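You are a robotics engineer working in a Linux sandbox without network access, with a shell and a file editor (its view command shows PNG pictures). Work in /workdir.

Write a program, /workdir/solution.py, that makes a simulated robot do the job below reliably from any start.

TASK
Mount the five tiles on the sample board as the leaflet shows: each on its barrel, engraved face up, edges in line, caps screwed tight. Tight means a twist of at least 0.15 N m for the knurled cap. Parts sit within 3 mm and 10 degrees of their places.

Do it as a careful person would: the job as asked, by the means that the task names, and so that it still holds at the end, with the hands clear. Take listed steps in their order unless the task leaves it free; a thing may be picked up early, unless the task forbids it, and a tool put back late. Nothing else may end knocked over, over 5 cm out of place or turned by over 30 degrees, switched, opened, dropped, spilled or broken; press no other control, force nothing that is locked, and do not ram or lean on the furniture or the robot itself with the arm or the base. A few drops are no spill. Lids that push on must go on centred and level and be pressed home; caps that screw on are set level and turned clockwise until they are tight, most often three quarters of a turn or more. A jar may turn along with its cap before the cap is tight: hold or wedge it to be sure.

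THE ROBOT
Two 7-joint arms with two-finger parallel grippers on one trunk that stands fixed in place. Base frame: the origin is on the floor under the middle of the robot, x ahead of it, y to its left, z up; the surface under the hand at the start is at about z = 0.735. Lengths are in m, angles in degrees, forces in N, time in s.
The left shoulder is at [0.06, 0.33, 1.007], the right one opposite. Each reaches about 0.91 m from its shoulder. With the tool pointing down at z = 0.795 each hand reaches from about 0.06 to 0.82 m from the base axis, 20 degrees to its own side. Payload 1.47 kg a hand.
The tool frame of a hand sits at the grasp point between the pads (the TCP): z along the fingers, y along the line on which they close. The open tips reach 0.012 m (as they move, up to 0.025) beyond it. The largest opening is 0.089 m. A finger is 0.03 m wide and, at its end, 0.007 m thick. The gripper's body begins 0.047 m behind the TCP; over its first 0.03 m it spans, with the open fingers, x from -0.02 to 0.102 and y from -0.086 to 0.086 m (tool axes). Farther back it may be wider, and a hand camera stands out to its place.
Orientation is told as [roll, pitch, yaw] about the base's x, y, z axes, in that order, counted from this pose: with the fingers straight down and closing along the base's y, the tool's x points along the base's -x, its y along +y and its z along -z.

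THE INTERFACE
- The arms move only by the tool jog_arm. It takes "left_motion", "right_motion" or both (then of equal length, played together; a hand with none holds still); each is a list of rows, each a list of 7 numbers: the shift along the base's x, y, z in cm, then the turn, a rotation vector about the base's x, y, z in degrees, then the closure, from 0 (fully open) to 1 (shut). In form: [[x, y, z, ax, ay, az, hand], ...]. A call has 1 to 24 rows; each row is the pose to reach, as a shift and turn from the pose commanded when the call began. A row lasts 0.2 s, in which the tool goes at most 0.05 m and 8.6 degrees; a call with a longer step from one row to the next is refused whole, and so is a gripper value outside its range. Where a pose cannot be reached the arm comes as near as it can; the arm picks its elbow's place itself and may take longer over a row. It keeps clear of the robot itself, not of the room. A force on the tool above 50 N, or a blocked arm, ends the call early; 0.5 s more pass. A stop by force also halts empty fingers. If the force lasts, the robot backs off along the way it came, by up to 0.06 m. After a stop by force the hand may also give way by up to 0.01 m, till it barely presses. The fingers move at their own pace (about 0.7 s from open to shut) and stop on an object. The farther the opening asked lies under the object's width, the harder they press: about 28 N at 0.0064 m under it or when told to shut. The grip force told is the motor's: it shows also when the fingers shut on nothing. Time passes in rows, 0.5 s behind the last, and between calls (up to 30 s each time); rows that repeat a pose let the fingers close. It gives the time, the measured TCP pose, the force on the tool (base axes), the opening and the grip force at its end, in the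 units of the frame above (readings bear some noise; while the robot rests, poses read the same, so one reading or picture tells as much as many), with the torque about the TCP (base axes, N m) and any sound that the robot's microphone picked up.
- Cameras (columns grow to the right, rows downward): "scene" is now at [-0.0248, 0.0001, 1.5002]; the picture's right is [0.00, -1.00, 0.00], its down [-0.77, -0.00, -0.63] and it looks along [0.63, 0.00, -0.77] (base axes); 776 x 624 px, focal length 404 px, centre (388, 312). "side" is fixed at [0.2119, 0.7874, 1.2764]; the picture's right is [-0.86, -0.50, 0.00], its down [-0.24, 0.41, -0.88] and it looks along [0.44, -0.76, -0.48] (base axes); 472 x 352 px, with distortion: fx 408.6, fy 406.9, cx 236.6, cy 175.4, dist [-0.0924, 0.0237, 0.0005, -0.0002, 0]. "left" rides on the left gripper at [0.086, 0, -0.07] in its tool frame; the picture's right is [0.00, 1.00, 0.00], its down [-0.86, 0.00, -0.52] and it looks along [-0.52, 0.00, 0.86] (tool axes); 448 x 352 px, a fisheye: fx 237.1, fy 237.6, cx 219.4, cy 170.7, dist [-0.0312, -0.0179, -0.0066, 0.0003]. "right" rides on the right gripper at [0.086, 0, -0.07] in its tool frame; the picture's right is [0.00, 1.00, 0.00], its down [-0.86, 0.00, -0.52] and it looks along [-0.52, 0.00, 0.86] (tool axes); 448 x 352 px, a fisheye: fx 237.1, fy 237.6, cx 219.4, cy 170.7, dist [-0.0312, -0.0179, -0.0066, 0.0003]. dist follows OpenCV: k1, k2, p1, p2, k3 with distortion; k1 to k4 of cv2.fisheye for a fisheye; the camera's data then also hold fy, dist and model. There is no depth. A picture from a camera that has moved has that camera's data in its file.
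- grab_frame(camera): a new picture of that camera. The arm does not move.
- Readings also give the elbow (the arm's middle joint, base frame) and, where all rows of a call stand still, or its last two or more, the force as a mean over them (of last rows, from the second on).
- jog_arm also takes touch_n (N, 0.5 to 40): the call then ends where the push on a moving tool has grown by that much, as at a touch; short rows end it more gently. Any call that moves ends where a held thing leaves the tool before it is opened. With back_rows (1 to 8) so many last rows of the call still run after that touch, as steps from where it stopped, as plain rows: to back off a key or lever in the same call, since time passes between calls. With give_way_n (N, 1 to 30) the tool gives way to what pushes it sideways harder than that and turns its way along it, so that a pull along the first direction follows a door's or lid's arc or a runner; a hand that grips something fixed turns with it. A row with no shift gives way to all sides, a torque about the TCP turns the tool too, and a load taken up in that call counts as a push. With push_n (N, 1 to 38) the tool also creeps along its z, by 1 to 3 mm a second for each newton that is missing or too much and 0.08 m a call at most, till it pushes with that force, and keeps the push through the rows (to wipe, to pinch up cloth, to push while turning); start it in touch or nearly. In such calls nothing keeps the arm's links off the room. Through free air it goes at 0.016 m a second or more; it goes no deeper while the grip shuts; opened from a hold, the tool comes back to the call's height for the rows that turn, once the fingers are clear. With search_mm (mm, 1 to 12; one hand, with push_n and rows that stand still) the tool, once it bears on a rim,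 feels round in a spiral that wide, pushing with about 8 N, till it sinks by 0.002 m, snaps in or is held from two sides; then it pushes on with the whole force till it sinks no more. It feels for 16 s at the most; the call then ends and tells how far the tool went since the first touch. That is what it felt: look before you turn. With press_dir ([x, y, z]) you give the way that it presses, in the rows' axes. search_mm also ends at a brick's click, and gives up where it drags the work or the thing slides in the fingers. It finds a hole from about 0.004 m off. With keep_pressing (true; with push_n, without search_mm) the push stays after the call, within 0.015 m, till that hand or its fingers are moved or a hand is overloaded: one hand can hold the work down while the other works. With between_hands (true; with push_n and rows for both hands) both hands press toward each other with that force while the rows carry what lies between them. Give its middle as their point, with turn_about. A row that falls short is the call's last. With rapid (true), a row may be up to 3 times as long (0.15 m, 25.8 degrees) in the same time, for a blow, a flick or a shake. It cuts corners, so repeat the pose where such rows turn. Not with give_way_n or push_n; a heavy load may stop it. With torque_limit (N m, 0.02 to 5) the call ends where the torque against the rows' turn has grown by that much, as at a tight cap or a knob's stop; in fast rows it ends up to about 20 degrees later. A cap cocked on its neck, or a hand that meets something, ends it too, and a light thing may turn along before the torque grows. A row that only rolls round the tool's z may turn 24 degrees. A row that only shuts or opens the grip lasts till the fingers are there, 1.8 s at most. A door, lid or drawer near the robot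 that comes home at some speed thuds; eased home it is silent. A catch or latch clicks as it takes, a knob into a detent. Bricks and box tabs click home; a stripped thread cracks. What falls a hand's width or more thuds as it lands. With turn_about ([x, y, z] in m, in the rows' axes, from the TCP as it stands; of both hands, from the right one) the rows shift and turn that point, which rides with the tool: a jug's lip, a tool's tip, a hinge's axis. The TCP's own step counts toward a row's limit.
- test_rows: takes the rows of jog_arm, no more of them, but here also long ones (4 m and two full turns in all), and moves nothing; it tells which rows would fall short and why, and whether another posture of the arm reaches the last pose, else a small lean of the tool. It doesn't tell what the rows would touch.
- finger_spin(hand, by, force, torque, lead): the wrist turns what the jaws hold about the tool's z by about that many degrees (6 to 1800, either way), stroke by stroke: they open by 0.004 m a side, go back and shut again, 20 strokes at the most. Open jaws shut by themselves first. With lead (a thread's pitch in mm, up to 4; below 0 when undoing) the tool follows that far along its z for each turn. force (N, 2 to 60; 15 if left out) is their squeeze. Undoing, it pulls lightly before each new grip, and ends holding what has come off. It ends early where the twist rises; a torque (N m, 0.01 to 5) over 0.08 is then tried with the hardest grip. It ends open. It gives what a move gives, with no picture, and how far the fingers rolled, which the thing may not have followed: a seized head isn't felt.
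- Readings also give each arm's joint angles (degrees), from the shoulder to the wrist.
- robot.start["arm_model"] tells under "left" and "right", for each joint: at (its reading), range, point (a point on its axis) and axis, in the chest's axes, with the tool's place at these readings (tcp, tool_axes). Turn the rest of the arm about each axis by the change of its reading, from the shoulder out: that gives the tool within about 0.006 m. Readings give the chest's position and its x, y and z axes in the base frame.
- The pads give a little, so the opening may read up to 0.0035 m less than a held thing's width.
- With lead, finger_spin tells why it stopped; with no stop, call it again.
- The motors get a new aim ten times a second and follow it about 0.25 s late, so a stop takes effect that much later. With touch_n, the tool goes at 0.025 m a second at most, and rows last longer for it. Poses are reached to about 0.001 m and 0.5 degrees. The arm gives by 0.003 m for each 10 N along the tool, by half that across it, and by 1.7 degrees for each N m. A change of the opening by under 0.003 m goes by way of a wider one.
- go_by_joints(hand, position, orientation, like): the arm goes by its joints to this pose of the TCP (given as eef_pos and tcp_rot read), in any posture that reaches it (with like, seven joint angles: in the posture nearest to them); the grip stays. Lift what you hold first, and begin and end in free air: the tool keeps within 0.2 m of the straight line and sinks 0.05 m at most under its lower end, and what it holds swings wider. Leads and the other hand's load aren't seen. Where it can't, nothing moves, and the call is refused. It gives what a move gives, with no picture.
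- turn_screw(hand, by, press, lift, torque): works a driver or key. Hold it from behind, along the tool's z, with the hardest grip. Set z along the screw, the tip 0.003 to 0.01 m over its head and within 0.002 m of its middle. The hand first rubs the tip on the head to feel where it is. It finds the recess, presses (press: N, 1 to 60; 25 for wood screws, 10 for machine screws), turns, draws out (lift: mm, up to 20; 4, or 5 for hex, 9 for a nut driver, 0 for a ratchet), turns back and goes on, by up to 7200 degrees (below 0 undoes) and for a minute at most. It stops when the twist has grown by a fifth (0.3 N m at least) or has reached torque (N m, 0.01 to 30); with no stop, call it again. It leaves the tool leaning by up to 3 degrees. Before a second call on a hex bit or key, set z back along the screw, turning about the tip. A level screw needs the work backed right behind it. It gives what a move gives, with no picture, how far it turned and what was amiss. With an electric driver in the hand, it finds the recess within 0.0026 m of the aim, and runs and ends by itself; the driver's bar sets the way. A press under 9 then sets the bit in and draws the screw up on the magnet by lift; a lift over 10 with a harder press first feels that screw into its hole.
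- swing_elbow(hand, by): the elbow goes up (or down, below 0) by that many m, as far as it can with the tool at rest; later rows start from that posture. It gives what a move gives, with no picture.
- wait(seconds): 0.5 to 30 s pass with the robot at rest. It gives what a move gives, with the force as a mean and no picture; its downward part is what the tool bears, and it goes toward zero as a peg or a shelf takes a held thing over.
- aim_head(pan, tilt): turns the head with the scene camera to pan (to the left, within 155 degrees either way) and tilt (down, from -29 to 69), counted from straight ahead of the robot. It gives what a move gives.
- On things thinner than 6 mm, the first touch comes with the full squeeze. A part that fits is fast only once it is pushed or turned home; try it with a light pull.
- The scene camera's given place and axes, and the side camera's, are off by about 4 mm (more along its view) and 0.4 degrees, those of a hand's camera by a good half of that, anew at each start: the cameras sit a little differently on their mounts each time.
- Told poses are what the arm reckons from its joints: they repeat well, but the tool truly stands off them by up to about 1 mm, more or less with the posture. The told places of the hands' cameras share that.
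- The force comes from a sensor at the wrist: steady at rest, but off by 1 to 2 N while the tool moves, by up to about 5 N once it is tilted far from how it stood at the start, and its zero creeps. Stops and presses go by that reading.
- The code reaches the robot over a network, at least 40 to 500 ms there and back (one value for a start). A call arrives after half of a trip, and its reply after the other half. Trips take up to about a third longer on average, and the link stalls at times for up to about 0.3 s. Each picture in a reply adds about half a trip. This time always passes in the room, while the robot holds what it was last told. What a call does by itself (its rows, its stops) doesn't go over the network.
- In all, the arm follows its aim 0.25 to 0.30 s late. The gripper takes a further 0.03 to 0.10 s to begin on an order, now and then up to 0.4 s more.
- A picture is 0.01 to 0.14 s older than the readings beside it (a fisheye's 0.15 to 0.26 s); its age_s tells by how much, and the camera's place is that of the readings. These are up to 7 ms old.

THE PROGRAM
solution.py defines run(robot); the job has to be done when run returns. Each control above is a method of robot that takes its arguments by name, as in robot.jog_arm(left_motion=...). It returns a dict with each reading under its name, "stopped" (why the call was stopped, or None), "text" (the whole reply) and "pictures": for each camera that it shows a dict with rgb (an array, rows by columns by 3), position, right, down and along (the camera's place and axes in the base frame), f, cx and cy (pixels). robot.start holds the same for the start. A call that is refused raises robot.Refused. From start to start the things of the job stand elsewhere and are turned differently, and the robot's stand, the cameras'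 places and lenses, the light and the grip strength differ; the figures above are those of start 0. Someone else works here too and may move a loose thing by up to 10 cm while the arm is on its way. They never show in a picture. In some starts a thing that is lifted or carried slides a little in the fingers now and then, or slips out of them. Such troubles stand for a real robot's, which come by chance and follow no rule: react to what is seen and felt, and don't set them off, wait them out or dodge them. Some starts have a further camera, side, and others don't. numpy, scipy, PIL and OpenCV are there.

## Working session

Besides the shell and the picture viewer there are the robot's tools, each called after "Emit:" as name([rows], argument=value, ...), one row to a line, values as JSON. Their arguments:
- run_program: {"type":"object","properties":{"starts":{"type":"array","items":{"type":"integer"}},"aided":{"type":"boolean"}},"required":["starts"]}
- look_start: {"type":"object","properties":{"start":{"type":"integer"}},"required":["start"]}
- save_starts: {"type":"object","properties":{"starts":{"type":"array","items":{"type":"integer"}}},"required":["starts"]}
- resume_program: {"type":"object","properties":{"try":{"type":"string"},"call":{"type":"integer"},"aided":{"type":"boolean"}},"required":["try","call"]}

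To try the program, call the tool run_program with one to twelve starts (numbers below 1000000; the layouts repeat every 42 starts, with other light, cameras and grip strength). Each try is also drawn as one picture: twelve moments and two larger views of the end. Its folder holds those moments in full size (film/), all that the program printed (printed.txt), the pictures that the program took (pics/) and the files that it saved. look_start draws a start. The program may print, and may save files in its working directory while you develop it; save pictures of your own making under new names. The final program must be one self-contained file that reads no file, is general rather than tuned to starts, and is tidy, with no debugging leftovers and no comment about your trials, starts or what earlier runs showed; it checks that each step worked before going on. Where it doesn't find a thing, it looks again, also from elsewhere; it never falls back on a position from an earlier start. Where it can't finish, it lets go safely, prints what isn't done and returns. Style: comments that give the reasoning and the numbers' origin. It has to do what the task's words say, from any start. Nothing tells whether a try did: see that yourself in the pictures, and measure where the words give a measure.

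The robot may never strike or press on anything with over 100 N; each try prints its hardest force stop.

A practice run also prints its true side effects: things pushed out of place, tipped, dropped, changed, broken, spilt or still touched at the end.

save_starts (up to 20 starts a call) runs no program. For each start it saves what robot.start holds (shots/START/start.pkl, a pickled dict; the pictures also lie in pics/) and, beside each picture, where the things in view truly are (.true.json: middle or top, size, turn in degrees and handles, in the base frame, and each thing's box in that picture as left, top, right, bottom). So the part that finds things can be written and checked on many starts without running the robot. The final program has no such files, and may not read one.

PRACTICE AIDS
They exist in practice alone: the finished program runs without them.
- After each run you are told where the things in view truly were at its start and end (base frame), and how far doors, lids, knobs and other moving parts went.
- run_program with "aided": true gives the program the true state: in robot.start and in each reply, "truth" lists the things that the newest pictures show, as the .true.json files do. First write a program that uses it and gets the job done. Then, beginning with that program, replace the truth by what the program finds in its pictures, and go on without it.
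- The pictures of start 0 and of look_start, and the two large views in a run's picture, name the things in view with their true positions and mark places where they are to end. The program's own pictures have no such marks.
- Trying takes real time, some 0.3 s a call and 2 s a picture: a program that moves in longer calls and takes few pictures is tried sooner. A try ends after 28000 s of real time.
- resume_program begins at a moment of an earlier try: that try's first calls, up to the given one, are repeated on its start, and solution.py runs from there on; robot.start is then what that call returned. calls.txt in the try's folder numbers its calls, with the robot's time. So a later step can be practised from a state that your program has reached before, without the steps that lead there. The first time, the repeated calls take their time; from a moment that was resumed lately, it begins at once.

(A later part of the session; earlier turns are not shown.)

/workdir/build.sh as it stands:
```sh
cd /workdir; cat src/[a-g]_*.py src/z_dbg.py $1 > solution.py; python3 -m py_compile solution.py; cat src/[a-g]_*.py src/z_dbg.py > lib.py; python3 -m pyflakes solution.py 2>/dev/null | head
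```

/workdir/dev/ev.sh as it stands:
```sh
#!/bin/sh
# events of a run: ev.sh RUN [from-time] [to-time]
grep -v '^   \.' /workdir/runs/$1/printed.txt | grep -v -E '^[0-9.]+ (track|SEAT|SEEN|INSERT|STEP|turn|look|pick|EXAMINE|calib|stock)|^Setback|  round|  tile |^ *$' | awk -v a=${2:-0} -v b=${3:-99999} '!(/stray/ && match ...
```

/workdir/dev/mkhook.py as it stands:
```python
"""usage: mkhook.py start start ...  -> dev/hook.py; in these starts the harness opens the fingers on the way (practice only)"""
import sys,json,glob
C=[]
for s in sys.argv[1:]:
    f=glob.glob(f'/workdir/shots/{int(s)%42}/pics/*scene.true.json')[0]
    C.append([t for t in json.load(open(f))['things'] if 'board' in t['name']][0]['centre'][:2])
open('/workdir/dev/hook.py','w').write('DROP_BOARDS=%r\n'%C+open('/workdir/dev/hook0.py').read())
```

```bash
cd /workdir; python3 dev/mkhook.py 186 188 191 192 194 197 198 200 201 202 203 204; sh build.sh dev/hook.py
```

```text
(no output)
```

Emit:
run_program(starts=[186,188,191,192,194,197,198,200,201,202,203,204], aided=true)

```text
start 186: the program ran to its end; ended at 1622 s after 1093 calls; force stops 0; side effects: none; picture: runs/024_start186/film.png
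truly, at the start (base frame, m): grey sample board middle [0.61, 0.08, 0.763], turned -90.0 degrees; short barrel middle [0.593, 0.317, 0.742], turned -143.0 degrees; white tile middle [0.746, 0.189, 0.739], turned -47.0 degrees; tall barrel middle [0.416, 0.07, 0.749], turned -46.0 degrees; red tile middle [0.472, 0.411, 0.739], turned 84.0 degrees; short barrel middle [0.5, -0.043, 0.742], turned 23.0 degrees; beige tile middle [0.747, -0.144, 0.739], turned 108.0 degrees; tall barrel middle [0.831, -0.154, 0.749], turned -130.0 degrees; teal tile middle [0.453, 0.16, 0.739], turned -55.0 degrees; short barrel middle [0.468, -0.142, 0.742], turned 153.0 degrees; black tile middle [0.471, -0.366, 0.739], turned 111.0 degrees; knurled cap middle [0.724, 0.366, 0.742], turned -164.0 degrees; knurled cap middle [0.671, 0.393, 0.742], turned -9.0 degrees; knurled cap middle [0.429, -0.076, 0.742], turned 179.0 degrees; knurled cap middle [0.483, 0.023, 0.742], turned 169.0 degrees; knurled cap middle [0.637, -0.172, 0.742], turned 47.0 degrees
truly, at the end (base frame, m): grey sample board middle [0.61, 0.082, 0.763], turned -90.0 degrees; short barrel middle [0.601, 0.206, 0.756], turned 159.0 degrees; white tile middle [0.601, 0.206, 0.767], turned -30.0 degrees; tall barrel middle [0.637, 0.144, 0.763], turned -28.0 degrees; red tile middle [0.637, 0.144, 0.781], turned 30.0 degrees; short barrel middle [0.601, 0.082, 0.756], turned 62.0 degrees; beige tile middle [0.601, 0.082, 0.767], turned 150.0 degrees; tall barrel middle [0.637, 0.02, 0.763], turned -143.0 degrees; teal tile middle [0.637, 0.02, 0.781], turned -91.0 degrees; short barrel middle [0.602, -0.042, 0.756], turned -159.0 degrees; black tile middle [0.601, -0.042, 0.767], turned 150.0 degrees; knurled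 cap middle [0.616, 0.173, 0.76], turned -150.0 degrees; knurled cap middle [0.601, 0.206, 0.782], turned 44.0 degrees; knurled cap middle [0.601, -0.042, 0.782], turned -135.0 degrees; knurled cap middle [0.601, 0.082, 0.782], turned 135.0 degrees; knurled cap middle [0.637, 0.144, 0.796], turned 101.0 degrees

start 188: the program ran to its end; ended at 1485 s after 857 calls; force stops 0; side effects: none; picture: runs/024_start188/film.png
truly, at the start (base frame, m): grey sample board middle [0.647, 0.031, 0.763], turned -77.0 degrees; short barrel middle [0.553, 0.267, 0.742], turned -25.0 degrees; white tile middle [0.498, 0.203, 0.739], turned -89.0 degrees; tall barrel middle [0.814, 0.199, 0.749], turned 16.0 degrees; red tile middle [0.596, 0.415, 0.739], turned 169.0 degrees; short barrel middle [0.724, -0.257, 0.742], turned 26.0 degrees; beige tile middle [0.487, -0.484, 0.739], turned -61.0 degrees; tall barrel middle [0.509, -0.027, 0.749], turned -81.0 degrees; teal tile middle [0.647, 0.267, 0.739], turned 96.0 degrees; short barrel middle [0.759, -0.342, 0.742], turned -7.0 degrees; black tile middle [0.606, -0.237, 0.739], turned 122.0 degrees; knurled cap middle [0.797, 0.13, 0.742], turned -32.0 degrees; knurled cap middle [0.543, 0.342, 0.742], turned -143.0 degrees; knurled cap middle [0.701, -0.313, 0.742], turned -48.0 degrees; knurled cap middle [0.675, -0.491, 0.742], turned 157.0 degrees; knurled cap middle [0.604, -0.348, 0.742], turned -123.0 degrees
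truly, at the end (base frame, m): grey sample board middle [0.647, 0.029, 0.763], turned -77.0 degrees; short barrel middle [0.61, 0.149, 0.756], turned -5.0 degrees; white tile middle [0.611, 0.148, 0.767], turned -77.0 degrees; tall barrel middle [0.687, -0.025, 0.763], turned -63.0 degrees; red tile middle [0.659, 0.096, 0.781], turned 163.0 degrees; short barrel middle [0.665, -0.094, 0.756], turned 15.0 degrees; beige tile middle [0.637, 0.027, 0.753], turned -18.0 degrees; tall barrel middle [0.659, 0.096, 0.763], turned -31.0 degrees; teal tile middle [0.686, -0.025, 0.781], turned 43.0 degrees; short barrel middle [0.757, -0.341, 0.742], turned -17.0 degrees; black tile middle [0.665, -0.094, 0.767], turned 164.0 degrees; knurled cap middle [0.659, 0.096, 0.796], turned 131.0 degrees; knurled cap middle [0.61, 0.148, 0.782], turned 89.0 degrees; knurled cap middle [0.686, -0.025, 0.796], turned -122.0 degrees; knurled cap middle [0.665, -0.094, 0.782], turned -178.0 degrees; knurled cap middle [0.638, 0.027, 0.782], turned -114.0 degrees

start 191: the program ran to its end; ended at 1501 s after 875 calls; force stops 0; side effects: none; picture: runs/024_start191/film.png
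truly, at the start (base frame, m): grey sample board middle [0.538, 0.096, 0.763], turned -172.0 degrees; short barrel middle [0.391, 0.414, 0.742], turned -27.0 degrees; white tile middle [0.468, 0.399, 0.739], turned 67.0 degrees; tall barrel middle [0.689, 0.37, 0.749], turned 71.0 degrees; red tile middle [0.585, 0.434, 0.739], turned -62.0 degrees; short barrel middle [0.574, -0.236, 0.742], turned -58.0 degrees; beige tile middle [0.463, -0.372, 0.739], turned -56.0 degrees; tall barrel middle [0.436, -0.128, 0.749], turned 117.0 degrees; teal tile middle [0.396, 0.552, 0.739], turned -42.0 degrees; short barrel middle [0.433, -0.034, 0.742], turned 144.0 degrees; black tile middle [0.609, -0.077, 0.739], turned -8.0 degrees; knurled cap middle [0.528, 0.278, 0.742], turned 93.0 degrees; knurled cap middle [0.663, 0.558, 0.742], turned -78.0 degrees; knurled cap middle [0.691, -0.092, 0.742], turned 44.0 degrees; knurled cap middle [0.413, -0.188, 0.742], turned -8.0 degrees; knurled cap middle [0.48, -0.039, 0.742], turned -120.0 degrees
truly, at the end (base frame, m): grey sample board middle [0.537, 0.096, 0.763], turned -171.0 degrees; short barrel middle [0.536, 0.105, 0.756], turned -89.0 degrees; white tile middle [0.659, 0.123, 0.767], turned 69.0 degrees; tall barrel middle [0.48, 0.06, 0.763], turned 56.0 degrees; red tile middle [0.603, 0.079, 0.781], turned -111.0 degrees; short barrel middle [0.413, 0.087, 0.756], turned 30.0 degrees; beige tile middle [0.536, 0.105, 0.767], turned 8.0 degrees; tall barrel middle [0.603, 0.079, 0.763], turned -175.0 degrees; teal tile middle [0.48, 0.061, 0.781], turned -109.0 degrees; short barrel middle [0.659, 0.123, 0.756], turned 117.0 degrees; black tile middle [0.481, 0.365, 0.739], turned 64.0 degrees; knurled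 cap middle [0.659, 0.123, 0.782], turned -157.0 degrees; knurled cap middle [0.48, 0.06, 0.796], turned 178.0 degrees; knurled cap middle [0.603, 0.079, 0.796], turned -125.0 degrees; knurled cap middle [0.413, 0.086, 0.782], turned 69.0 degrees; knurled cap middle [0.536, 0.105, 0.782], turned 174.0 degrees

start 192: the program ran to its end; ended at 1133 s after 758 calls; force stops 0; side effects: none; picture: runs/024_start192/film.png
truly, at the start (base frame, m): grey sample board middle [0.639, 0.099, 0.763], turned -79.0 degrees; short barrel middle [0.669, 0.418, 0.742], turned -115.0 degrees; white tile middle [0.534, 0.336, 0.739], turned -173.0 degrees; tall barrel middle [0.48, 0.181, 0.749], turned 109.0 degrees; red tile middle [0.748, 0.327, 0.739], turned 88.0 degrees; short barrel middle [0.615, -0.168, 0.742], turned 140.0 degrees; beige tile middle [0.789, -0.082, 0.739], turned 88.0 degrees; tall barrel middle [0.539, -0.317, 0.749], turned 22.0 degrees; teal tile middle [0.827, 0.518, 0.739], turned 100.0 degrees; short barrel middle [0.752, -0.365, 0.742], turned 68.0 degrees; black tile middle [0.79, -0.263, 0.739], turned -130.0 degrees; knurled cap middle [0.503, 0.112, 0.742], turned -142.0 degrees; knurled cap middle [0.592, 0.472, 0.742], turned -11.0 degrees; knurled cap middle [0.614, -0.263, 0.742], turned 141.0 degrees; knurled cap middle [0.731, -0.435, 0.742], turned -84.0 degrees; knurled cap middle [0.566, -0.157, 0.742], turned 89.0 degrees
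truly, at the end (base frame, m): grey sample board middle [0.637, 0.099, 0.763], turned -79.0 degrees; short barrel middle [0.605, 0.219, 0.756], turned -112.0 degrees; white tile middle [0.605, 0.219, 0.767], turned 162.0 degrees; tall barrel middle [0.652, 0.165, 0.763], turned 146.0 degrees; red tile middle [0.652, 0.165, 0.781], turned 40.0 degrees; short barrel middle [0.628, 0.097, 0.756], turned -155.0 degrees; beige tile middle [0.628, 0.097, 0.767], turned 101.0 degrees; tall barrel middle [0.675, 0.043, 0.763], turned 99.0 degrees; teal tile middle [0.675, 0.043, 0.781], turned 41.0 degrees; short barrel middle [0.652, -0.025, 0.756], turned 100.0 degrees; black tile middle [0.652, -0.024, 0.767], turned -80.0 degrees; knurled cap middle [0.605, 0.219, 0.782], turned 86.0 degrees; knurled cap middle [0.652, 0.165, 0.796], turned 9.0 degrees; knurled cap middle [0.628, 0.097, 0.782], turned 146.0 degrees; knurled cap middle [0.652, -0.024, 0.782], turned -64.0 degrees; knurled cap middle [0.676, 0.043, 0.796], turned -10.0 degrees

start 194: the program ran to its end; ended at 1025 s after 731 calls; force stops 0; side effects: none; picture: runs/024_start194/film.png
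truly, at the start (base frame, m): grey sample board middle [0.531, 0.16, 0.763], turned -96.0 degrees; short barrel middle [0.436, 0.398, 0.742], turned 117.0 degrees; white tile middle [0.377, 0.279, 0.739], turned 169.0 degrees; tall barrel middle [0.518, 0.419, 0.749], turned 99.0 degrees; red tile middle [0.669, 0.35, 0.739], turned 174.0 degrees; short barrel middle [0.412, 0.209, 0.742], turned -89.0 degrees; beige tile middle [0.656, -0.09, 0.739], turned -128.0 degrees; tall barrel middle [0.56, -0.198, 0.749], turned -105.0 degrees; teal tile middle [0.387, 0.075, 0.739], turned -175.0 degrees; short barrel middle [0.54, -0.114, 0.742], turned 146.0 degrees; black tile middle [0.541, -0.376, 0.739], turned -143.0 degrees; knurled cap middle [0.578, 0.446, 0.742], turned 0.0 degrees; knurled cap middle [0.652, 0.459, 0.742], turned 154.0 degrees; knurled cap middle [0.358, 0.191, 0.742], turned 10.0 degrees; knurled cap middle [0.353, -0.005, 0.742], turned 105.0 degrees; knurled cap middle [0.455, -0.113, 0.742], turned 49.0 degrees
truly, at the end (base frame, m): grey sample board middle [0.53, 0.161, 0.763], turned -95.0 degrees; short barrel middle [0.531, 0.285, 0.756], turned 24.0 degrees; white tile middle [0.531, 0.285, 0.767], turned 150.0 degrees; tall barrel middle [0.562, 0.22, 0.763], turned 82.0 degrees; red tile middle [0.562, 0.22, 0.781], turned 25.0 degrees; short barrel middle [0.52, 0.161, 0.756], turned -76.0 degrees; beige tile middle [0.52, 0.161, 0.767], turned -155.0 degrees; tall barrel middle [0.551, 0.097, 0.763], turned -99.0 degrees; teal tile middle [0.551, 0.097, 0.781], turned -156.0 degrees; short barrel middle [0.51, 0.038, 0.756], turned 111.0 degrees; black tile middle [0.51, 0.038, 0.767], turned -95.0 degrees; knurled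 cap middle [0.531, 0.285, 0.782], turned -18.0 degrees; knurled cap middle [0.562, 0.22, 0.796], turned 133.0 degrees; knurled cap middle [0.551, 0.097, 0.796], turned -146.0 degrees; knurled cap middle [0.521, 0.162, 0.782], turned 49.0 degrees; knurled cap middle [0.51, 0.038, 0.782], turned 11.0 degrees

start 197: the program ran to its end; ended at 947 s after 663 calls; force stops 0; side effects: none; picture: runs/024_start197/film.png
truly, at the start (base frame, m): grey sample board middle [0.597, 0.108, 0.763], turned -90.0 degrees; short barrel middle [0.468, 0.141, 0.742], turned -10.0 degrees; white tile middle [0.512, 0.453, 0.739], turned 18.0 degrees; tall barrel middle [0.509, 0.587, 0.749], turned 105.0 degrees; red tile middle [0.708, 0.404, 0.739], turned -139.0 degrees; short barrel middle [0.429, -0.127, 0.742], turned 114.0 degrees; beige tile middle [0.456, -0.018, 0.739], turned -42.0 degrees; tall barrel middle [0.509, -0.245, 0.749], turned 105.0 degrees; teal tile middle [0.749, 0.183, 0.739], turned -101.0 degrees; short barrel middle [0.591, -0.309, 0.742], turned -136.0 degrees; black tile middle [0.574, -0.15, 0.739], turned 19.0 degrees; knurled cap middle [0.784, 0.328, 0.742], turned -42.0 degrees; knurled cap middle [0.605, 0.394, 0.742], turned -68.0 degrees; knurled cap middle [0.802, -0.259, 0.742], turned 44.0 degrees; knurled cap middle [0.651, -0.113, 0.742], turned -105.0 degrees; knurled cap middle [0.54, -0.292, 0.742], turned 64.0 degrees
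truly, at the end (base frame, m): grey sample board middle [0.596, 0.106, 0.763], turned -90.0 degrees; short barrel middle [0.588, 0.23, 0.756], turned 15.0 degrees; white tile middle [0.587, 0.23, 0.767], turned -32.0 degrees; tall barrel middle [0.623, 0.044, 0.763], turned 75.0 degrees; red tile middle [0.623, 0.168, 0.781], turned -150.0 degrees; short barrel middle [0.587, 0.106, 0.756], turned 165.0 degrees; beige tile middle [0.588, 0.106, 0.767], turned -30.0 degrees; tall barrel middle [0.623, 0.168, 0.763], turned 161.0 degrees; teal tile middle [0.623, 0.044, 0.781], turned -90.0 degrees; short barrel middle [0.587, -0.018, 0.756], turned -138.0 degrees; black tile middle [0.587, -0.018, 0.767], turned 30.0 degrees; knurled cap middle [0.623, 0.168, 0.796], turned -48.0 degrees; knurled cap middle [0.587, 0.23, 0.782], turned 6.0 degrees; knurled cap middle [0.623, 0.044, 0.796], turned 40.0 degrees; knurled cap middle [0.587, 0.106, 0.782], turned 172.0 degrees; knurled cap middle [0.587, -0.018, 0.782], turned 61.0 degrees

start 198: the program ran to its end; ended at 1356 s after 899 calls; force stops 0; side effects: none; picture: runs/024_start198/film.png
truly, at the start (base frame, m): grey sample board middle [0.666, -0.018, 0.763], turned -97.0 degrees; short barrel middle [0.487, 0.434, 0.742], turned -84.0 degrees; white tile middle [0.604, 0.278, 0.739], turned 6.0 degrees; tall barrel middle [0.663, 0.436, 0.749], turned -39.0 degrees; red tile middle [0.819, 0.069, 0.739], turned -178.0 degrees; short barrel middle [0.522, 0.038, 0.742], turned -12.0 degrees; beige tile middle [0.595, -0.321, 0.739], turned 88.0 degrees; tall barrel middle [0.689, -0.368, 0.749], turned -142.0 degrees; teal tile middle [0.568, 0.376, 0.739], turned -168.0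 degrees; short barrel middle [0.487, -0.439, 0.742], turned -84.0 degrees; black tile middle [0.521, -0.212, 0.739], turned -99.0 degrees; knurled cap middle [0.807, 0.245, 0.742], turned 54.0 degrees; knurled cap middle [0.565, 0.468, 0.742], turned -163.0 degrees; knurled cap middle [0.764, -0.277, 0.742], turned -147.0 degrees; knurled cap middle [0.713, -0.266, 0.742], turned -8.0 degrees; knurled cap middle [0.473, 0.047, 0.742], turned 107.0 degrees
truly, at the end (base frame, m): grey sample board middle [0.664, -0.019, 0.763], turned -97.0 degrees; short barrel middle [0.656, -0.018, 0.756], turned -105.0 degrees; white tile middle [0.671, 0.105, 0.767], turned -37.0 degrees; tall barrel middle [0.699, 0.039, 0.763], turned -55.0 degrees; red tile middle [0.698, 0.039, 0.781], turned 148.0 degrees; short barrel middle [0.671, 0.106, 0.756], turned 13.0 degrees; beige tile middle [0.656, -0.017, 0.767], turned 83.0 degrees; tall barrel middle [0.684, -0.084, 0.763], turned -142.0 degrees; teal tile middle [0.683, -0.083, 0.781], turned 145.0 degrees; short barrel middle [0.64, -0.141, 0.756], turned -169.0 degrees; black tile middle [0.64, -0.141, 0.767], turned -152.0 degrees; knurled cap middle [0.699, 0.039, 0.796], turned 68.0 degrees; knurled cap middle [0.67, 0.105, 0.782], turned 180.0 degrees; knurled cap middle [0.655, -0.018, 0.782], turned -158.0 degrees; knurled cap middle [0.64, -0.141, 0.782], turned -117.0 degrees; knurled cap middle [0.683, -0.084, 0.796], turned -145.0 degrees

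start 200: the program ran to its end; ended at 1373 s after 893 calls; force stops 0; side effects: none; picture: runs/024_start200/film.png
truly, at the start (base frame, m): grey sample board middle [0.676, -0.007, 0.763], turned -89.0 degrees; short barrel middle [0.53, -0.032, 0.742], turned 141.0 degrees; white tile middle [0.812, 0.359, 0.739], turned -78.0 degrees; tall barrel middle [0.764, 0.25, 0.749], turned -4.0 degrees; red tile middle [0.684, 0.297, 0.739], turned 155.0 degrees; short barrel middle [0.521, -0.206, 0.742], turned 23.0 degrees; beige tile middle [0.606, -0.276, 0.739], turned 52.0 degrees; tall barrel middle [0.509, 0.029, 0.749], turned -119.0 degrees; teal tile middle [0.553, 0.277, 0.739], turned -177.0 degrees; short barrel middle [0.591, -0.354, 0.742], turned 8.0 degrees; black tile middle [0.772, -0.298, 0.739], turned -112.0 degrees; knurled cap middle [0.496, 0.106, 0.742], turned 4.0 degrees; knurled cap middle [0.596, 0.449, 0.742], turned -116.0 degrees; knurled cap middle [0.804, -0.215, 0.742], turned 12.0 degrees; knurled cap middle [0.466, -0.094, 0.742], turned -15.0 degrees; knurled cap middle [0.534, -0.261, 0.742], turned -15.0 degrees
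truly, at the end (base frame, m): grey sample board middle [0.675, -0.009, 0.763], turned -89.0 degrees; short barrel middle [0.665, 0.115, 0.756], turned 179.0 degrees; white tile middle [0.665, 0.115, 0.767], turned -90.0 degrees; tall barrel middle [0.702, -0.071, 0.763], turned -103.0 degrees; red tile middle [0.701, 0.054, 0.781], turned 151.0 degrees; short barrel middle [0.666, -0.009, 0.756], turned 74.0 degrees; beige tile middle [0.666, -0.009, 0.767], turned 28.0 degrees; tall barrel middle [0.701, 0.053, 0.763], turned -43.0 degrees; teal tile middle [0.702, -0.07, 0.781], turned 151.0 degrees; short barrel middle [0.667, -0.133, 0.756], turned -56.0 degrees; black tile middle [0.667, -0.133, 0.767], turned -90.0 degrees; knurled cap middle [0.664, 0.115, 0.782], turned 27.0 degrees; knurled cap middle [0.701, 0.053, 0.796], turned -131.0 degrees; knurled cap middle [0.702, -0.071, 0.796], turned -68.0 degrees; knurled cap middle [0.666, -0.009, 0.782], turned 40.0 degrees; knurled cap middle [0.667, -0.133, 0.782], turned -17.0 degrees

start 201: the program ran to its end; ended at 1116 s after 703 calls; force stops 0; side effects: none; picture: runs/024_start201/film.png
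truly, at the start (base frame, m): grey sample board middle [0.558, 0.109, 0.763], turned -94.0 degrees; short barrel middle [0.469, 0.425, 0.742], turned 23.0 degrees; white tile middle [0.424, 0.627, 0.739], turned -162.0 degrees; tall barrel middle [0.438, 0.366, 0.749], turned -154.0 degrees; red tile middle [0.622, 0.537, 0.739], turned 4.0 degrees; short barrel middle [0.709, -0.076, 0.742], turned 129.0 degrees; beige tile middle [0.7, 0.113, 0.739], turned 52.0 degrees; tall barrel middle [0.496, -0.369, 0.749], turned -34.0 degrees; teal tile middle [0.393, 0.286, 0.739], turned -67.0 degrees; short barrel middle [0.378, -0.006, 0.742], turned -73.0 degrees; black tile middle [0.443, -0.128, 0.739], turned -158.0 degrees; knurled cap middle [0.55, 0.455, 0.742], turned -97.0 degrees; knurled cap middle [0.682, 0.359, 0.742], turned -10.0 degrees; knurled cap middle [0.672, -0.188, 0.742], turned -124.0 degrees; knurled cap middle [0.449, 0.076, 0.742], turned 96.0 degrees; knurled cap middle [0.559, -0.299, 0.742], turned -31.0 degrees
truly, at the end (base frame, m): grey sample board middle [0.558, 0.109, 0.763], turned -94.0 degrees; short barrel middle [0.558, 0.233, 0.756], turned 8.0 degrees; white tile middle [0.557, 0.233, 0.767], turned 145.0 degrees; tall barrel middle [0.589, 0.169, 0.763], turned -165.0 degrees; red tile middle [0.589, 0.169, 0.781], turned -34.0 degrees; short barrel middle [0.541, -0.015, 0.756], turned -169.0 degrees; beige tile middle [0.548, 0.109, 0.767], turned -34.0 degrees; tall barrel middle [0.581, 0.044, 0.763], turned -57.0 degrees; teal tile middle [0.547, 0.042, 0.776], turned -116.0 degrees; short barrel middle [0.548, 0.109, 0.756], turned -29.0 degrees; black tile middle [0.54, -0.015, 0.767], turned -154.0 degrees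; knurled cap middle [0.55, 0.455, 0.742], turned -97.0 degrees; knurled cap middle [0.682, 0.359, 0.742], turned -10.0 degrees; knurled cap middle [0.672, -0.188, 0.742], turned -124.0 degrees; knurled cap middle [0.449, 0.076, 0.742], turned 96.0 degrees; knurled cap middle [0.559, -0.299, 0.742], turned -31.0 degrees

start 202: the program ran to its end; ended at 1296 s after 893 calls; force stops 0; side effects: none; picture: runs/024_start202/film.png
truly, at the start (base frame, m): grey sample board middle [0.54, 0.014, 0.763], turned -94.0 degrees; short barrel middle [0.533, 0.268, 0.742], turned 125.0 degrees; white tile middle [0.551, 0.413, 0.739], turned -52.0 degrees; tall barrel middle [0.521, 0.317, 0.749], turned 87.0 degrees; red tile middle [0.69, 0.433, 0.739], turned 8.0 degrees; short barrel middle [0.488, -0.281, 0.742], turned -135.0 degrees; beige tile middle [0.353, -0.074, 0.739], turned -177.0 degrees; tall barrel middle [0.68, -0.344, 0.749], turned 138.0 degrees; teal tile middle [0.358, 0.532, 0.739], turned 77.0 degrees; short barrel middle [0.565, -0.339, 0.742], turned -26.0 degrees; black tile middle [0.446, -0.455, 0.739], turned -161.0 degrees; knurled cap middle [0.474, 0.453, 0.742], turned 60.0 degrees; knurled cap middle [0.623, 0.268, 0.742], turned 21.0 degrees; knurled cap middle [0.36, -0.149, 0.742], turned -32.0 degrees; knurled cap middle [0.388, 0.017, 0.742], turned 28.0 degrees; knurled cap middle [0.434, -0.208, 0.742], turned -143.0 degrees
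truly, at the end (base frame, m): grey sample board middle [0.535, 0.016, 0.763], turned -95.0 degrees; short barrel middle [0.538, 0.139, 0.756], turned 148.0 degrees; white tile middle [0.538, 0.14, 0.767], turned -93.0 degrees; tall barrel middle [0.568, 0.074, 0.763], turned 127.0 degrees; red tile middle [0.568, 0.075, 0.781], turned -38.0 degrees; short barrel middle [0.526, 0.017, 0.756], turned -147.0 degrees; beige tile middle [0.526, 0.017, 0.767], turned -153.0 degrees; tall barrel middle [0.556, -0.049, 0.763], turned 133.0 degrees; teal tile middle [0.556, -0.049, 0.781], turned 27.0 degrees; short barrel middle [0.515, -0.107, 0.756], turned -30.0 degrees; black tile middle [0.514, -0.107, 0.767], turned 145.0 degrees; knurled cap middle [0.568, 0.075, 0.796], turned 9.0 degrees; knurled cap middle [0.538, 0.14, 0.782], turned -18.0 degrees; knurled cap middle [0.526, 0.016, 0.782], turned -53.0 degrees; knurled cap middle [0.556, -0.049, 0.796], turned 130.0 degrees; knurled cap middle [0.514, -0.107, 0.782], turned -169.0 degrees

start 203: the program ran to its end; ended at 1797 s after 1140 calls; force stops 0; side effects: none; picture: runs/024_start203/film.png
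truly, at the start (base frame, m): grey sample board middle [0.614, 0.073, 0.763], turned -90.0 degrees; short barrel middle [0.635, 0.29, 0.742], turned 55.0 degrees; white tile middle [0.73, 0.277, 0.739], turned -85.0 degrees; tall barrel middle [0.49, 0.378, 0.749], turned -91.0 degrees; red tile middle [0.622, 0.446, 0.739], turned 154.0 degrees; short barrel middle [0.579, -0.159, 0.742], turned -72.0 degrees; beige tile middle [0.572, -0.416, 0.739], turned -54.0 degrees; tall barrel middle [0.488, 0.075, 0.749], turned -77.0 degrees; teal tile middle [0.472, 0.214, 0.739], turned 22.0 degrees; short barrel middle [0.637, -0.306, 0.742], turned 155.0 degrees; black tile middle [0.436, -0.266, 0.739], turned -85.0 degrees; knurled cap middle [0.448, 0.458, 0.742], turned -78.0 degrees; knurled cap middle [0.63, 0.514, 0.742], turned -70.0 degrees; knurled cap middle [0.508, -0.155, 0.742], turned 87.0 degrees; knurled cap middle [0.492, 0.02, 0.742], turned 19.0 degrees; knurled cap middle [0.419, 0.018, 0.742], turned -159.0 degrees
truly, at the end (base frame, m): grey sample board middle [0.609, 0.069, 0.763], turned -91.0 degrees; short barrel middle [0.604, 0.194, 0.756], turned 57.0 degrees; white tile middle [0.603, 0.194, 0.767], turned -92.0 degrees; tall barrel middle [0.635, 0.007, 0.763], turned -81.0 degrees; red tile middle [0.638, 0.131, 0.781], turned 89.0 degrees; short barrel middle [0.601, 0.07, 0.756], turned -92.0 degrees; beige tile middle [0.6, 0.069, 0.767], turned -32.0 degrees; tall barrel middle [0.637, 0.131, 0.763], turned -39.0 degrees; teal tile middle [0.635, 0.007, 0.781], turned 29.0 degrees; short barrel middle [0.597, -0.054, 0.756], turned 153.0 degrees; black tile middle [0.598, -0.054, 0.767], turned -31.0 degrees; knurled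 cap middle [0.6, 0.069, 0.782], turned -105.0 degrees; knurled cap middle [0.598, -0.054, 0.782], turned -89.0 degrees; knurled cap middle [0.638, 0.131, 0.796], turned -168.0 degrees; knurled cap middle [0.52, -0.013, 0.746], turned 50.0 degrees; knurled cap middle [0.603, 0.193, 0.782], turned -118.0 degrees

start 204: the program ran to its end; ended at 1473 s after 919 calls; force stops 0; side effects: none; picture: runs/024_start204/film.png
truly, at the start (base frame, m): grey sample board middle [0.613, -0.001, 0.763], turned -90.0 degrees; short barrel middle [0.575, 0.442, 0.742], turned -114.0 degrees; white tile middle [0.385, 0.211, 0.739], turned 30.0 degrees; tall barrel middle [0.364, 0.409, 0.749], turned 171.0 degrees; red tile middle [0.747, 0.422, 0.739], turned 149.0 degrees; short barrel middle [0.457, -0.26, 0.742], turned -80.0 degrees; beige tile middle [0.57, -0.359, 0.739], turned 156.0 degrees; tall barrel middle [0.711, -0.169, 0.749], turned -179.0 degrees; teal tile middle [0.467, 0.074, 0.739], turned -127.0 degrees; short barrel middle [0.702, -0.219, 0.742], turned 83.0 degrees; black tile middle [0.604, -0.247, 0.739], turned -1.0 degrees; knurled cap middle [0.52, 0.248, 0.742], turned 35.0 degrees; knurled cap middle [0.46, 0.329, 0.742], turned -20.0 degrees; knurled cap middle [0.601, -0.486, 0.742], turned -87.0 degrees; knurled cap middle [0.433, -0.092, 0.742], turned -114.0 degrees; knurled cap middle [0.818, -0.296, 0.742], turned 68.0 degrees
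truly, at the end (base frame, m): grey sample board middle [0.613, -0.001, 0.763], turned -90.0 degrees; short barrel middle [0.605, 0.123, 0.756], turned -86.0 degrees; white tile middle [0.605, 0.123, 0.767], turned 30.0 degrees; tall barrel middle [0.64, -0.063, 0.763], turned 156.0 degrees; red tile middle [0.641, 0.061, 0.781], turned 150.0 degrees; short barrel middle [0.604, -0.001, 0.756], turned -24.0 degrees; beige tile middle [0.604, -0.001, 0.769], turned -150.0 degrees; tall barrel middle [0.641, 0.06, 0.763], turned 152.0 degrees; teal tile middle [0.639, -0.063, 0.781], turned -150.0 degrees; short barrel middle [0.604, -0.125, 0.756], turned 44.0 degrees; black tile middle [0.604, -0.125, 0.767], turned 30.0 degrees; knurled cap middle [0.605, 0.123, 0.782], turned 49.0 degrees; knurled cap middle [0.618, 0.031, 0.777], turned -42.0 degrees; knurled cap middle [0.604, -0.125, 0.782], turned -74.0 degrees; knurled cap middle [0.604, -0.001, 0.782], turned -42.0 degrees; knurled cap middle [0.64, 0.061, 0.796], turned 68.0 degrees
```

```bash
cd /workdir; for r in 188 191; do echo == $r; sh dev/ev.sh 024_start$r | head -60; done
```

```text
== 188
DROP MODE {('cap', 'red'), ('teal', 'teal'), ('short barrel', 'black'), ('beige', 'beige'), ('cap', 'beige'), ('cap', 'white'), ('tall barrel', 'teal')}
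137.1 BOARD SHIFT [-0.0396 0.0056 0.8587]
137.1 DROPPED short barrel t 0.118 (((0.611, 0.150, 0.756), 0), ((0.639, 0.028, 0.756), 0), ((0.757, -0.341, 0.742), 0))
137.1 SETBACK the short barrel has slipped out of the fingers
191.7   stray short barrel score 0.754 [0.6388 0.0291 0.7568] [231.29 0.00 62.74]
191.7 GRASP left short barrel [0.6388 0.0291] 0.749 [0.0000 0.0000 1.0000] swing -12.535 lean 0 width 0.024 gap 0.007
208.7 put down short barrel [0.5100 -0.1150] lean 0 above 1.266 [23.10 50.10 28.90 84.30 -28.00 52.50 15.90]  the force on the tool changed by as muc
240.3 SETBACK the board has moved
247.5 put down short barrel [0.5100 -0.1150] lean 0 above 2.285 [1.90 27.00 23.80 121.10 -18.30 35.60 12.80] : the force on the tool changed by as mu
397.4 put down tall barrel [0.5250 -0.0250] lean 15 above 1.951 [16.20 34.10 20.50 114.00 -28.90 20.90 20.40]  the force on the tool changed by as muc
417.6 DROPPED tall barrel t 0.176 (((0.563, -0.026, 0.747), 90))
417.6 SETBACK the tall barrel has slipped out of the fingers
436.3   stray tall barrel score 0.578 [0.5636 -0.0253 0.7492] [175.04 90.00 -9.86]
436.3 GRASP left tall barrel [0.5636 -0.0253] 0.739 [0.9963 -0.0865 -0.0000] swing 30.244 lean 0 width 0.024 gap 0.005
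453.2 put down tall barrel [0.5100 -0.0550] lean 0 above 6.479 [15.90 42.70 29.50 96.50 -26.90 48.20 16.10]  the force on the tool changed by as muc
467.8   stray tall barrel score 0.660 [0.5183 -0.0446 0.7481] [137.25 90.00 39.26]
467.8 GRASP right tall barrel [0.5183 -0.0446] 0.738 [0.7343 -0.6788 -0.0000] swing -74.656 lean -12 width 0.024 gap 0.031
490.7 put down tall barrel [0.5100 0.0200] lean 62 above 10.150 [55.90 49.90 -19.40 138.60 -2.40 -68.90 16.50] : the force on the tool changed by as mu
543.5 SEARCH sink 43.399 err [0.0112 0.5247] relative [0.1282 0.5089]
599.4 DROPPED beige t 0.481 (((0.544, -0.270, 0.739), 0))
599.4 SETBACK the beige has slipped out of the fingers
709.9 SEARCH sink 29.295 err [-2.09 -0.02] relative [-1.54 1.40]
799.6 put down teal [0.5250 -0.1150] lean 0 above 2.681 [29.00 50.60 20.50 80.00 -19.80 53.10 10.80]  the force on the tool changed by as muc
820.7 DROPPED teal t 0.863 (((0.635, -0.041, 0.753), 0))
820.7 SETBACK the teal has slipped out of the fingers
847.7   stray teal score 0.685 [0.6352 -0.0416 0.7528] [35.97 0.00 39.23]
847.7 GRASP right teal [0.6352 -0.0416] 0.748 [0.0000 0.0000 1.0000] swing 48.573 lean 0 width 0.054 gap 0.000
867.0 put down teal [0.5250 -0.1150] lean 0 above 1.281 [0.40 29.60 24.90 118.20 -20.80 36.20 14.60] : the force on the tool changed by as mu
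921.9 DROPPED cap t 0.171 (((0.553, 0.305, 0.742), 180))
921.9 SETBACK the cap has slipped out of the fingers
939.7 GRASP left cap [0.5530 0.3061] 0.735 [-0.0000 -0.0000 -1.0000] swing 2.772 lean -12 width 0.022 gap 0.057
958.2 put down cap [0.5400 0.3650] lean 62 above 5.334 [-2.60 48.40 -1.50 152.70 -0.20 -83.00 1.00]  the force on the tool changed by as muc
974.4   stray cap score 0.489 [0.5291 0.3658 0.7458] [7.59 90.00 24.35]
974.4 GRASP left cap [0.5291 0.3658] 0.736 [0.9912 0.1321 0.0000] swing 3.226 lean -12 width 0.022 gap 0.117
994.0 put down cap [0.5400 0.4250] lean 62 above 0.731 [5.50 51.70 -15.80 150.50 0.10 -82.90 14.50] 
1059.8 DROPPED cap t 0.996 (((0.627, -0.029, 0.756), 180))
1059.8 SETBACK the cap has slipped out of the fingers
1081.1   stray cap score 0.733 [0.6270 -0.0293 0.7558] [46.61 0.00 48.01]
1081.1 GRASP right cap [0.6270 -0.0293] 0.749 [0.0000 0.0000 1.0000] swing 12.066 lean 0 width 0.022 gap 0.004
1099.0 put down cap [0.5250 -0.0250] lean 0 above 2.133 [2.70 38.80 33.80 106.30 -30.20 44.20 19.50] : the force on the tool changed by as mu
1197.8 put down cap [0.7500 0.2150] lean 18 above 1.020 [2.70 48.70 8.20 86.50 -11.90 27.50 7.30] 
1212.9 DROPPED cap t 0.997 ()
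1212.9 SETBACK the cap has slipped out of the fingers
1231.7   stray cap score 0.551 [0.6807 0.2325 0.7458] [230.19 90.00 3.45]
1231.7 GRASP left cap [0.6807 0.2325] 0.736 [0.6403 0.7682 -0.0000] swing 59.112 lean -12 width 0.022 gap 0.015
1253.9 put down cap [0.6600 0.2900] lean 62 above 1.739 [28.60 55.10 -27.80 131.90 -4.30 -65.10 25.50]  the force on the tool changed by as muc
1323.5 GRASP right cap [0.5257 -0.0250] 0.735 [0.0000 0.0000 1.0000] swing -13.216 lean 0 width 0.022 gap 0.024
1340.2 put down cap [0.5100 -0.0850] lean 0 above 0.542 [-0.90 30.80 30.10 117.70 -24.10 37.70 16.50] : the force on the tool changed by as mu
1372.9 GRASP right cap [0.5104 -0.0844] 0.735 [-0.0000 -0.0000 -1.0000] swing 11.396 lean -12 width 0.022 gap 0.022
1392.2 put down cap [0.5100 -0.1450] lean 62 above 4.934 [26.50 48.70 -3.90 151.80 -0.20 -82.50 3.40] : the force on the tool changed by as mu
1409.1   stray cap score 0.507 [0.5008 -0.1498 0.7483] [22.17 90.00 39.68]
1409.1 GRASP right cap [0.5008 -0.1498] 0.738 [0.9261 0.3774 0.0000] swing -0.062 lean -12 width 0.022 gap 0.021
1429.4 put down cap [0.5250 -0.2050] lean 62 above 1.731 [26.70 50.90 -10.80 151.80 0.30 -84.30 9.30] : the force on the tool changed by as mu
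1474.6 SEARCH sink 3.399 err [-2.61 -0.11] relative [-2.57 0.46]
All done.
== 191
DROP MODE {('cap', 'white'), ('black', 'black'), ('cap', 'beige'), ('teal', 'teal'), ('tall barrel', 'teal'), ('short barrel', 'beige'), ('cap', 'red')}
62.9 SETBACK the fingers did not close on the short barrel
103.0 SEARCH sink 28.996 err [-1.30 0.59] relative [-0.7814 -1.1932]
145.8 DROPPED short barrel t 0.975 (((0.525, 0.140, 0.756), 0))
145.8 SETBACK the short barrel has slipped out of the fingers
182.5   stray short barrel score 0.588 [0.5252 0.1406 0.7562] [267.76 0.00 -17.61]
182.5 GRASP left short barrel [0.5252 0.1406] 0.748 [0.0000 0.0000 1.0000] swing -17.845 lean 0 width 0.024 gap 0.009
199.0 put down short barrel [0.4650 0.2150] lean 0 above 1.485 [1.90 14.20 13.10 139.30 -6.10 26.80 4.50]  the force on the tool changed by as muc
336.8 DROPPED tall barrel t 0.804 (((0.521, 0.128, 0.763), 0))
336.8 SETBACK the tall barrel has slipped out of the fingers
356.7   stray tall barrel score 0.592 [0.5208 0.1291 0.7646] [94.32 0.00 21.69]
356.7 GRASP left tall barrel [0.5208 0.1291] 0.755 [0.0000 0.0000 1.0000] swing -36.446 lean 0 width 0.024 gap 0.009
373.8 put down tall barrel [0.6000 0.2450] lean 0 above 7.474 [-3.70 31.40 13.30 110.50 -10.40 39.10 6.60]  the force on the tool changed by as muc
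431.5 SETBACK the white has slipped out of the fingers
446.7   stray white score 0.807 [0.6893 0.1534 0.7545] [320.93 0.00 54.46]
446.7 GRASP left white [0.6893 0.1534] 0.749 [-0.0000 0.0000 1.0000] swing -88.934 lean 0 width 0.054 gap 0.006
466.8 put down white [0.6300 0.2750] lean 0 above 2.564 [-12.40 37.50 19.90 103.30 -17.70 42.00 11.30]  the force on the tool changed by as muc
508.0 SEARCH sink 14.796 err [-1.90 -0.86] relative [-0.51 -2.02]
541.4 SEARCH sink 14.800 err [-0.2509 -1.1560] relative [-1.1669 -0.1940]
557.8 DROPPED black t 0.874 (((0.447, 0.084, 0.761), 18))
557.8 SETBACK the black has slipped out of the fingers
585.0   stray black score 0.477 [0.4467 0.0843 0.7602] [-5.82 20.35 71.62]
585.0 GRASP left black [0.4467 0.0843] 0.750 [0.3459 -0.0353 0.9376] swing 39.312 lean 0 width 0.054 gap 0.004
603.0 put down black [0.6300 0.2750] lean 0 above 3.364 [-11.30 37.30 18.70 103.00 -16.90 42.20 11.20]  the force on the tool changed by as muc
652.0 SETBACK the red has slipped out of the fingers
739.4 BOARD SHIFT [-0.01 0.04 -4.28]
739.4 DROPPED teal t 0.680 (((0.441, 0.257, 0.739), 0))
739.4 SETBACK the teal has slipped out of the fingers
767.7   stray teal score 0.522 [0.4139 0.0879 0.7676] [51.36 -2.12 18.59]
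767.7 GRASP left teal [0.4139 0.0879] 0.761 [-0.0231 -0.0289 0.9993] swing -75.659 lean 0 width 0.054 gap 0.003
788.0 put down teal [0.4800 0.3650] lean 0 above 0.634 [3.30 16.20 -7.60 136.90 4.50 27.30 -3.30]  the force on the tool changed by as muc
813.2 SETBACK the board has moved
820.6 put down teal [0.4200 0.2750] lean 0 above 2.134 [5.00 6.50 3.60 151.00 -1.70 22.60 1.40]  the force on the tool changed by as muc
855.5 SETBACK the teal has slipped out of the fingers
868.7   stray teal score 0.786 [0.4719 0.1214 0.7548] [352.35 0.00 16.45]
868.7 GRASP left teal [0.4719 0.1214] 0.750 [-0.0000 0.0000 1.0000] swing 35.665 lean 0 width 0.054 gap 0.002
886.8 put down teal [0.6300 0.2900] lean 0 above 3.064 [-9.70 36.60 15.30 103.50 -13.80 41.60 8.90]  the force on the tool changed by as muc
911.2 SETBACK the teal has slipped out of the fingers
924.1   stray teal score 0.621 [0.5003 0.1710 0.7500] [104.39 21.75 52.89]
924.1 GRASP left teal [0.5003 0.1710] 0.740 [-0.0921 0.3590 0.9288] swing -60.847 lean 0 width 0.054 gap 0.006
944.0 put down teal [0.6300 0.2900] lean 0 above 6.564 [-3.50 34.00 8.40 105.90 -7.80 40.90 5.60]  the force on the tool changed by as muc
995.9 DROPPED cap t 1 (((0.672, 0.059, 0.756), 180))
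995.9 SETBACK the cap has slipped out of the fingers
1019.8   stray cap score 0.716 [0.6727 0.0597 0.7566] [51.93 0.00 -12.94]
1019.8 GRASP left cap [0.6727 0.0597] 0.750 [0.0000 0.0000 1.0000] swing 3.808 lean 0 width 0.022 gap 0.006
1037.7 put down cap [0.5850 -0.0400] lean 0 above 3.242 [19.80 50.30 21.30 80.10 -20.10 53.60 11.10]  the force on the tool changed by as muc
1052.8 GRASP right cap [0.5848 -0.0397] 0.735 [-0.0000 -0.0000 -1.0000] swing -8.952 lean -12 width 0.022 gap 0.021
1072.0 put down cap [0.5850 -0.1000] lean 62 above 5.239 [62.50 60.90 -41.90 137.30 -5.20 -69.20 39.90] : the force on the tool changed by as mu
1088.9   stray cap score 0.540 [0.5750 -0.1009 0.7489] [21.95 90.00 37.53]
1088.9 GRASP right cap [0.5750 -0.1009] 0.739 [0.9275 0.3738 0.0000] swing -2.031 lean -12 width 0.022 gap 0.044
1108.4 put down cap [0.6150 -0.0550] lean 62 above 2.931 [63.80 63.70 -43.40 128.10 -6.90 -63.30 43.00] : the force on the tool changed by as mu
1164.9 SEARCH sink 3.197 err [-0.7634 0.4579] relative [0.5663 0.6868]
1185.8 DROPPED cap t 0.449 (((0.509, -0.017, 0.742), 180))
1185.8 SETBACK the cap has slipped out of the fingers
1222.1 GRASP right cap [0.5087 -0.0164] 0.735 [-0.0000 -0.0000 -1.0000] swing -34.949 lean -12 width 0.022 gap 0.009
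1242.7 put down cap [0.5550 -0.0550] lean 62 above 4.334 [65.50 59.60 -38.90 138.40 -4.30 -70.80 36.70] : the force on the tool changed by as mu
1262.8   stray cap score 0.512 [0.5475 -0.0615 0.7476] [28.32 90.00 6.85]
1262.8 GRASP right cap [0.5475 -0.0615] 0.738 [0.8803 0.4744 0.0000] swing -0.525 lean -12 width 0.022 gap 0.037
1284.4 put down cap [0.4950 -0.1000] lean 62 above 2.631 [35.10 49.10 -6.80 150.90 0.00 -81.50 5.70] : the force on the tool changed by as mu
1375.5 DROPPED cap t 1 (((0.605, 0.058, 0.792), 0))
```

```bash
cd /workdir; export W=150; for r in 201 203; do echo == $r; sh dev/ev.sh 024_start$r | tail -22; done;  echo == 204; sh dev/ev.sh 024_start204 | tail -22
```

```text
== 201
DROP MODE {('beige', 'beige'), ('cap', 'beige'), ('short barrel', 'black'), ('teal', 'teal'), ('tall barrel', 'teal'), ('cap', 'red'), ('cap', 'white'
128.4 DROPPED short barrel t 0.559 (((0.668, -0.064, 0.747), 90))
128.4 SETBACK the short barrel has slipped out of the fingers
153.1   stray short barrel score 0.590 [0.6677 -0.0638 0.7472] [19.90 90.00 26.96]
153.1 GRASP right short barrel [0.6677 -0.0638] 0.737 [0.9403 0.3404 0.0000] swing -3.749 lean 0 width 0.024 gap 0.028
171.6 put down short barrel [0.6150 -0.1300] lean 0 above 4.361 [-4.00 42.00 28.20 97.50 -25.60 46.80 16.00] : the force on the tool changed by as mu
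180.2   stray short barrel score 0.595 [0.6151 -0.1304 0.7487] [198.26 90.00 19.82]
180.2 GRASP right short barrel [0.6151 -0.1304] 0.739 [0.9497 0.3133 -0.0000] swing -1.522 lean -12 width 0.024 gap 0.026
200.8 put down short barrel [0.5550 -0.1300] lean 62 above 3.048 [37.50 50.50 -15.70 143.90 -0.90 -75.30 13.40] : the force on the tool changed by as 
228.1 SETBACK the fingers did not close on the short barrel
323.2 DROPPED tall barrel t 0.545 (((0.535, -0.145, 0.749), 0))
323.2 SETBACK the tall barrel has slipped out of the fingers
457.8 DROPPED beige t 0.707 (((0.596, 0.121, 0.753), 0))
457.8 SETBACK the beige has slipped out of the fingers
475.3   stray beige score 0.872 [0.5949 0.1213 0.7540] [247.27 0.00 46.22]
475.3 GRASP left beige [0.5949 0.1213] 0.749 [0.0000 0.0000 1.0000] swing 74.799 lean 0 width 0.054 gap 0.007
494.0 put down beige [0.5850 0.3650] lean 0 above 2.281 [-17.60 29.70 14.10 115.30 -11.10 36.10 7.60]  the force on the tool changed by as muc
592.2 DROPPED teal t 1 (((0.547, 0.042, 0.776), 90))
592.2 SETBACK the teal has slipped out of the fingers
Giving up: no teal is to be found
Not done: teal on the teal tile's stud, cap on the white tile's stud, cap on the beige tile's stud, cap on the black tile's stud, cap on the red tile'
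== 203
994.5 DROPPED cap t 0.618 (((0.557, -0.037, 0.756), 0))
994.5 SETBACK the cap has slipped out of the fingers
1117.7   stray cap score 0.523 [0.5205 -0.0116 0.7445] [141.36 90.00 63.66]
1117.7 GRASP right cap [0.5205 -0.0116] 0.735 [0.7810 -0.6245 -0.0000] swing -73.302 lean 0 width 0.022 gap 0.000
1126.9   touch above 9.940
1126.9 SETBACK the fingers met something beside the cap
1161.0   stray cap score 0.520 [0.5208 -0.0116 0.7459] [141.28 90.00 47.32]
1161.0 GRASP left cap [0.5208 -0.0116] 0.736 [0.7802 -0.6256 -0.0000] swing -2.175 lean 0 width 0.022 gap 0.000
1174.8   touch above 9.192
1174.8 SETBACK the fingers met something beside the cap
1193.1   stray cap score 0.436 [0.5576 -0.0367 0.7533] [55.70 0.00 76.04]
1193.1 GRASP right cap [0.5576 -0.0367] 0.746 [0.0000 0.0000 1.0000] swing -50.517 lean 0 width 0.022 gap 0.005
1210.6 put down cap [0.4650 -0.0700] lean 0 above 0.942 [-10.60 30.80 43.40 124.10 -35.10 38.10 25.00] : the force on the tool changed by as mu
1240.7 DROPPED cap t 1 (((0.620, 0.125, 0.792), 0), ((0.520, -0.013, 0.746), 90))
1240.7 SETBACK the cap has slipped out of the fingers
1256.0   stray cap score 0.510 [0.6200 0.1244 0.7938] [162.39 0.00 5.03]
1256.0 GRASP left cap [0.6200 0.1244] 0.787 [0.0000 0.0000 1.0000] swing 40.166 lean 0 width 0.022 gap 0.008
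1273.0 put down cap [0.4800 0.1250] lean 0 above 4.033 [-2.60 22.60 27.80 128.70 -19.00 32.40 13.70]  the force on the tool changed by as muc
1320.4 GRASP left red [0.6385 0.1305] 0.777 [0.0000 0.0000 1.0000] swing -6.316 lean 0 width 0.054 gap 0.016
1330.4 SETBACK the red tile had turned out of line
Giving up: no cap is to be found
Not done: cap on the teal tile's stud
== 204
302.8 GRASP right tall barrel [0.6156 0.0585] 0.754 [0.0000 0.0000 1.0000] swing -14.961 lean 0 width 0.024 gap 0.005
318.0 put down tall barrel [0.4800 -0.0250] lean 0 above 8.285 [-0.70 33.60 38.40 115.50 -31.10 41.30 21.10] : the force on the tool changed by as mu
407.4 DROPPED white t 0.947 (((0.583, 0.149, 0.761), 17))
407.4 SETBACK the white has slipped out of the fingers
427.5   stray white score 0.479 [0.5801 0.1501 0.7622] [303.06 -15.39 -24.99]
427.5 GRASP left white [0.5801 0.1501] 0.752 [-0.1447 0.2224 0.9642] swing -3.666 lean 0 width 0.054 gap 0.013
445.4 put down white [0.6150 0.2600] lean 0 above 5.277 [-3.40 33.50 11.40 107.70 -9.70 39.50 6.40]  the force on the tool changed by as muc
554.7 DROPPED red t 0.248 (((0.711, 0.346, 0.739), 0))
554.7 SETBACK the red has slipped out of the fingers
684.4 DROPPED cap t 0.136 (((0.522, 0.247, 0.742), 0))
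684.4 SETBACK the cap has slipped out of the fingers
783.0 DROPPED cap t 0.537 (((0.501, -0.055, 0.746), 90))
783.0 SETBACK the cap has slipped out of the fingers
802.0   stray cap score 0.445 [0.4993 -0.0565 0.7476] [25.33 90.00 34.86]
802.0 GRASP left cap [0.4993 -0.0565] 0.738 [-0.9038 -0.4279 -0.0000] swing -113.333 lean -12 width 0.022 gap 0.028
834.9 put down cap [0.4800 -0.1150] lean 62 above 4.334 [67.20 53.40 -22.80 130.20 -2.90 -63.10 20.30]  the force on the tool changed by as muc
905.2 SEARCH sink 3.301 err [-0.8259 1.1419] relative [-0.8263 1.1416]
929.8 DROPPED cap t 1 (((0.618, 0.031, 0.777), 122))
929.8 SETBACK the cap has slipped out of the fingers
1018.0 put down cap [0.6900 -0.2500] lean 12 above 2.069 [-12.20 42.70 22.00 97.90 -26.70 32.20 17.30] : the force on the tool changed by as mu
Giving up: no cap is to be found
Not done: cap on the teal tile's stud
```

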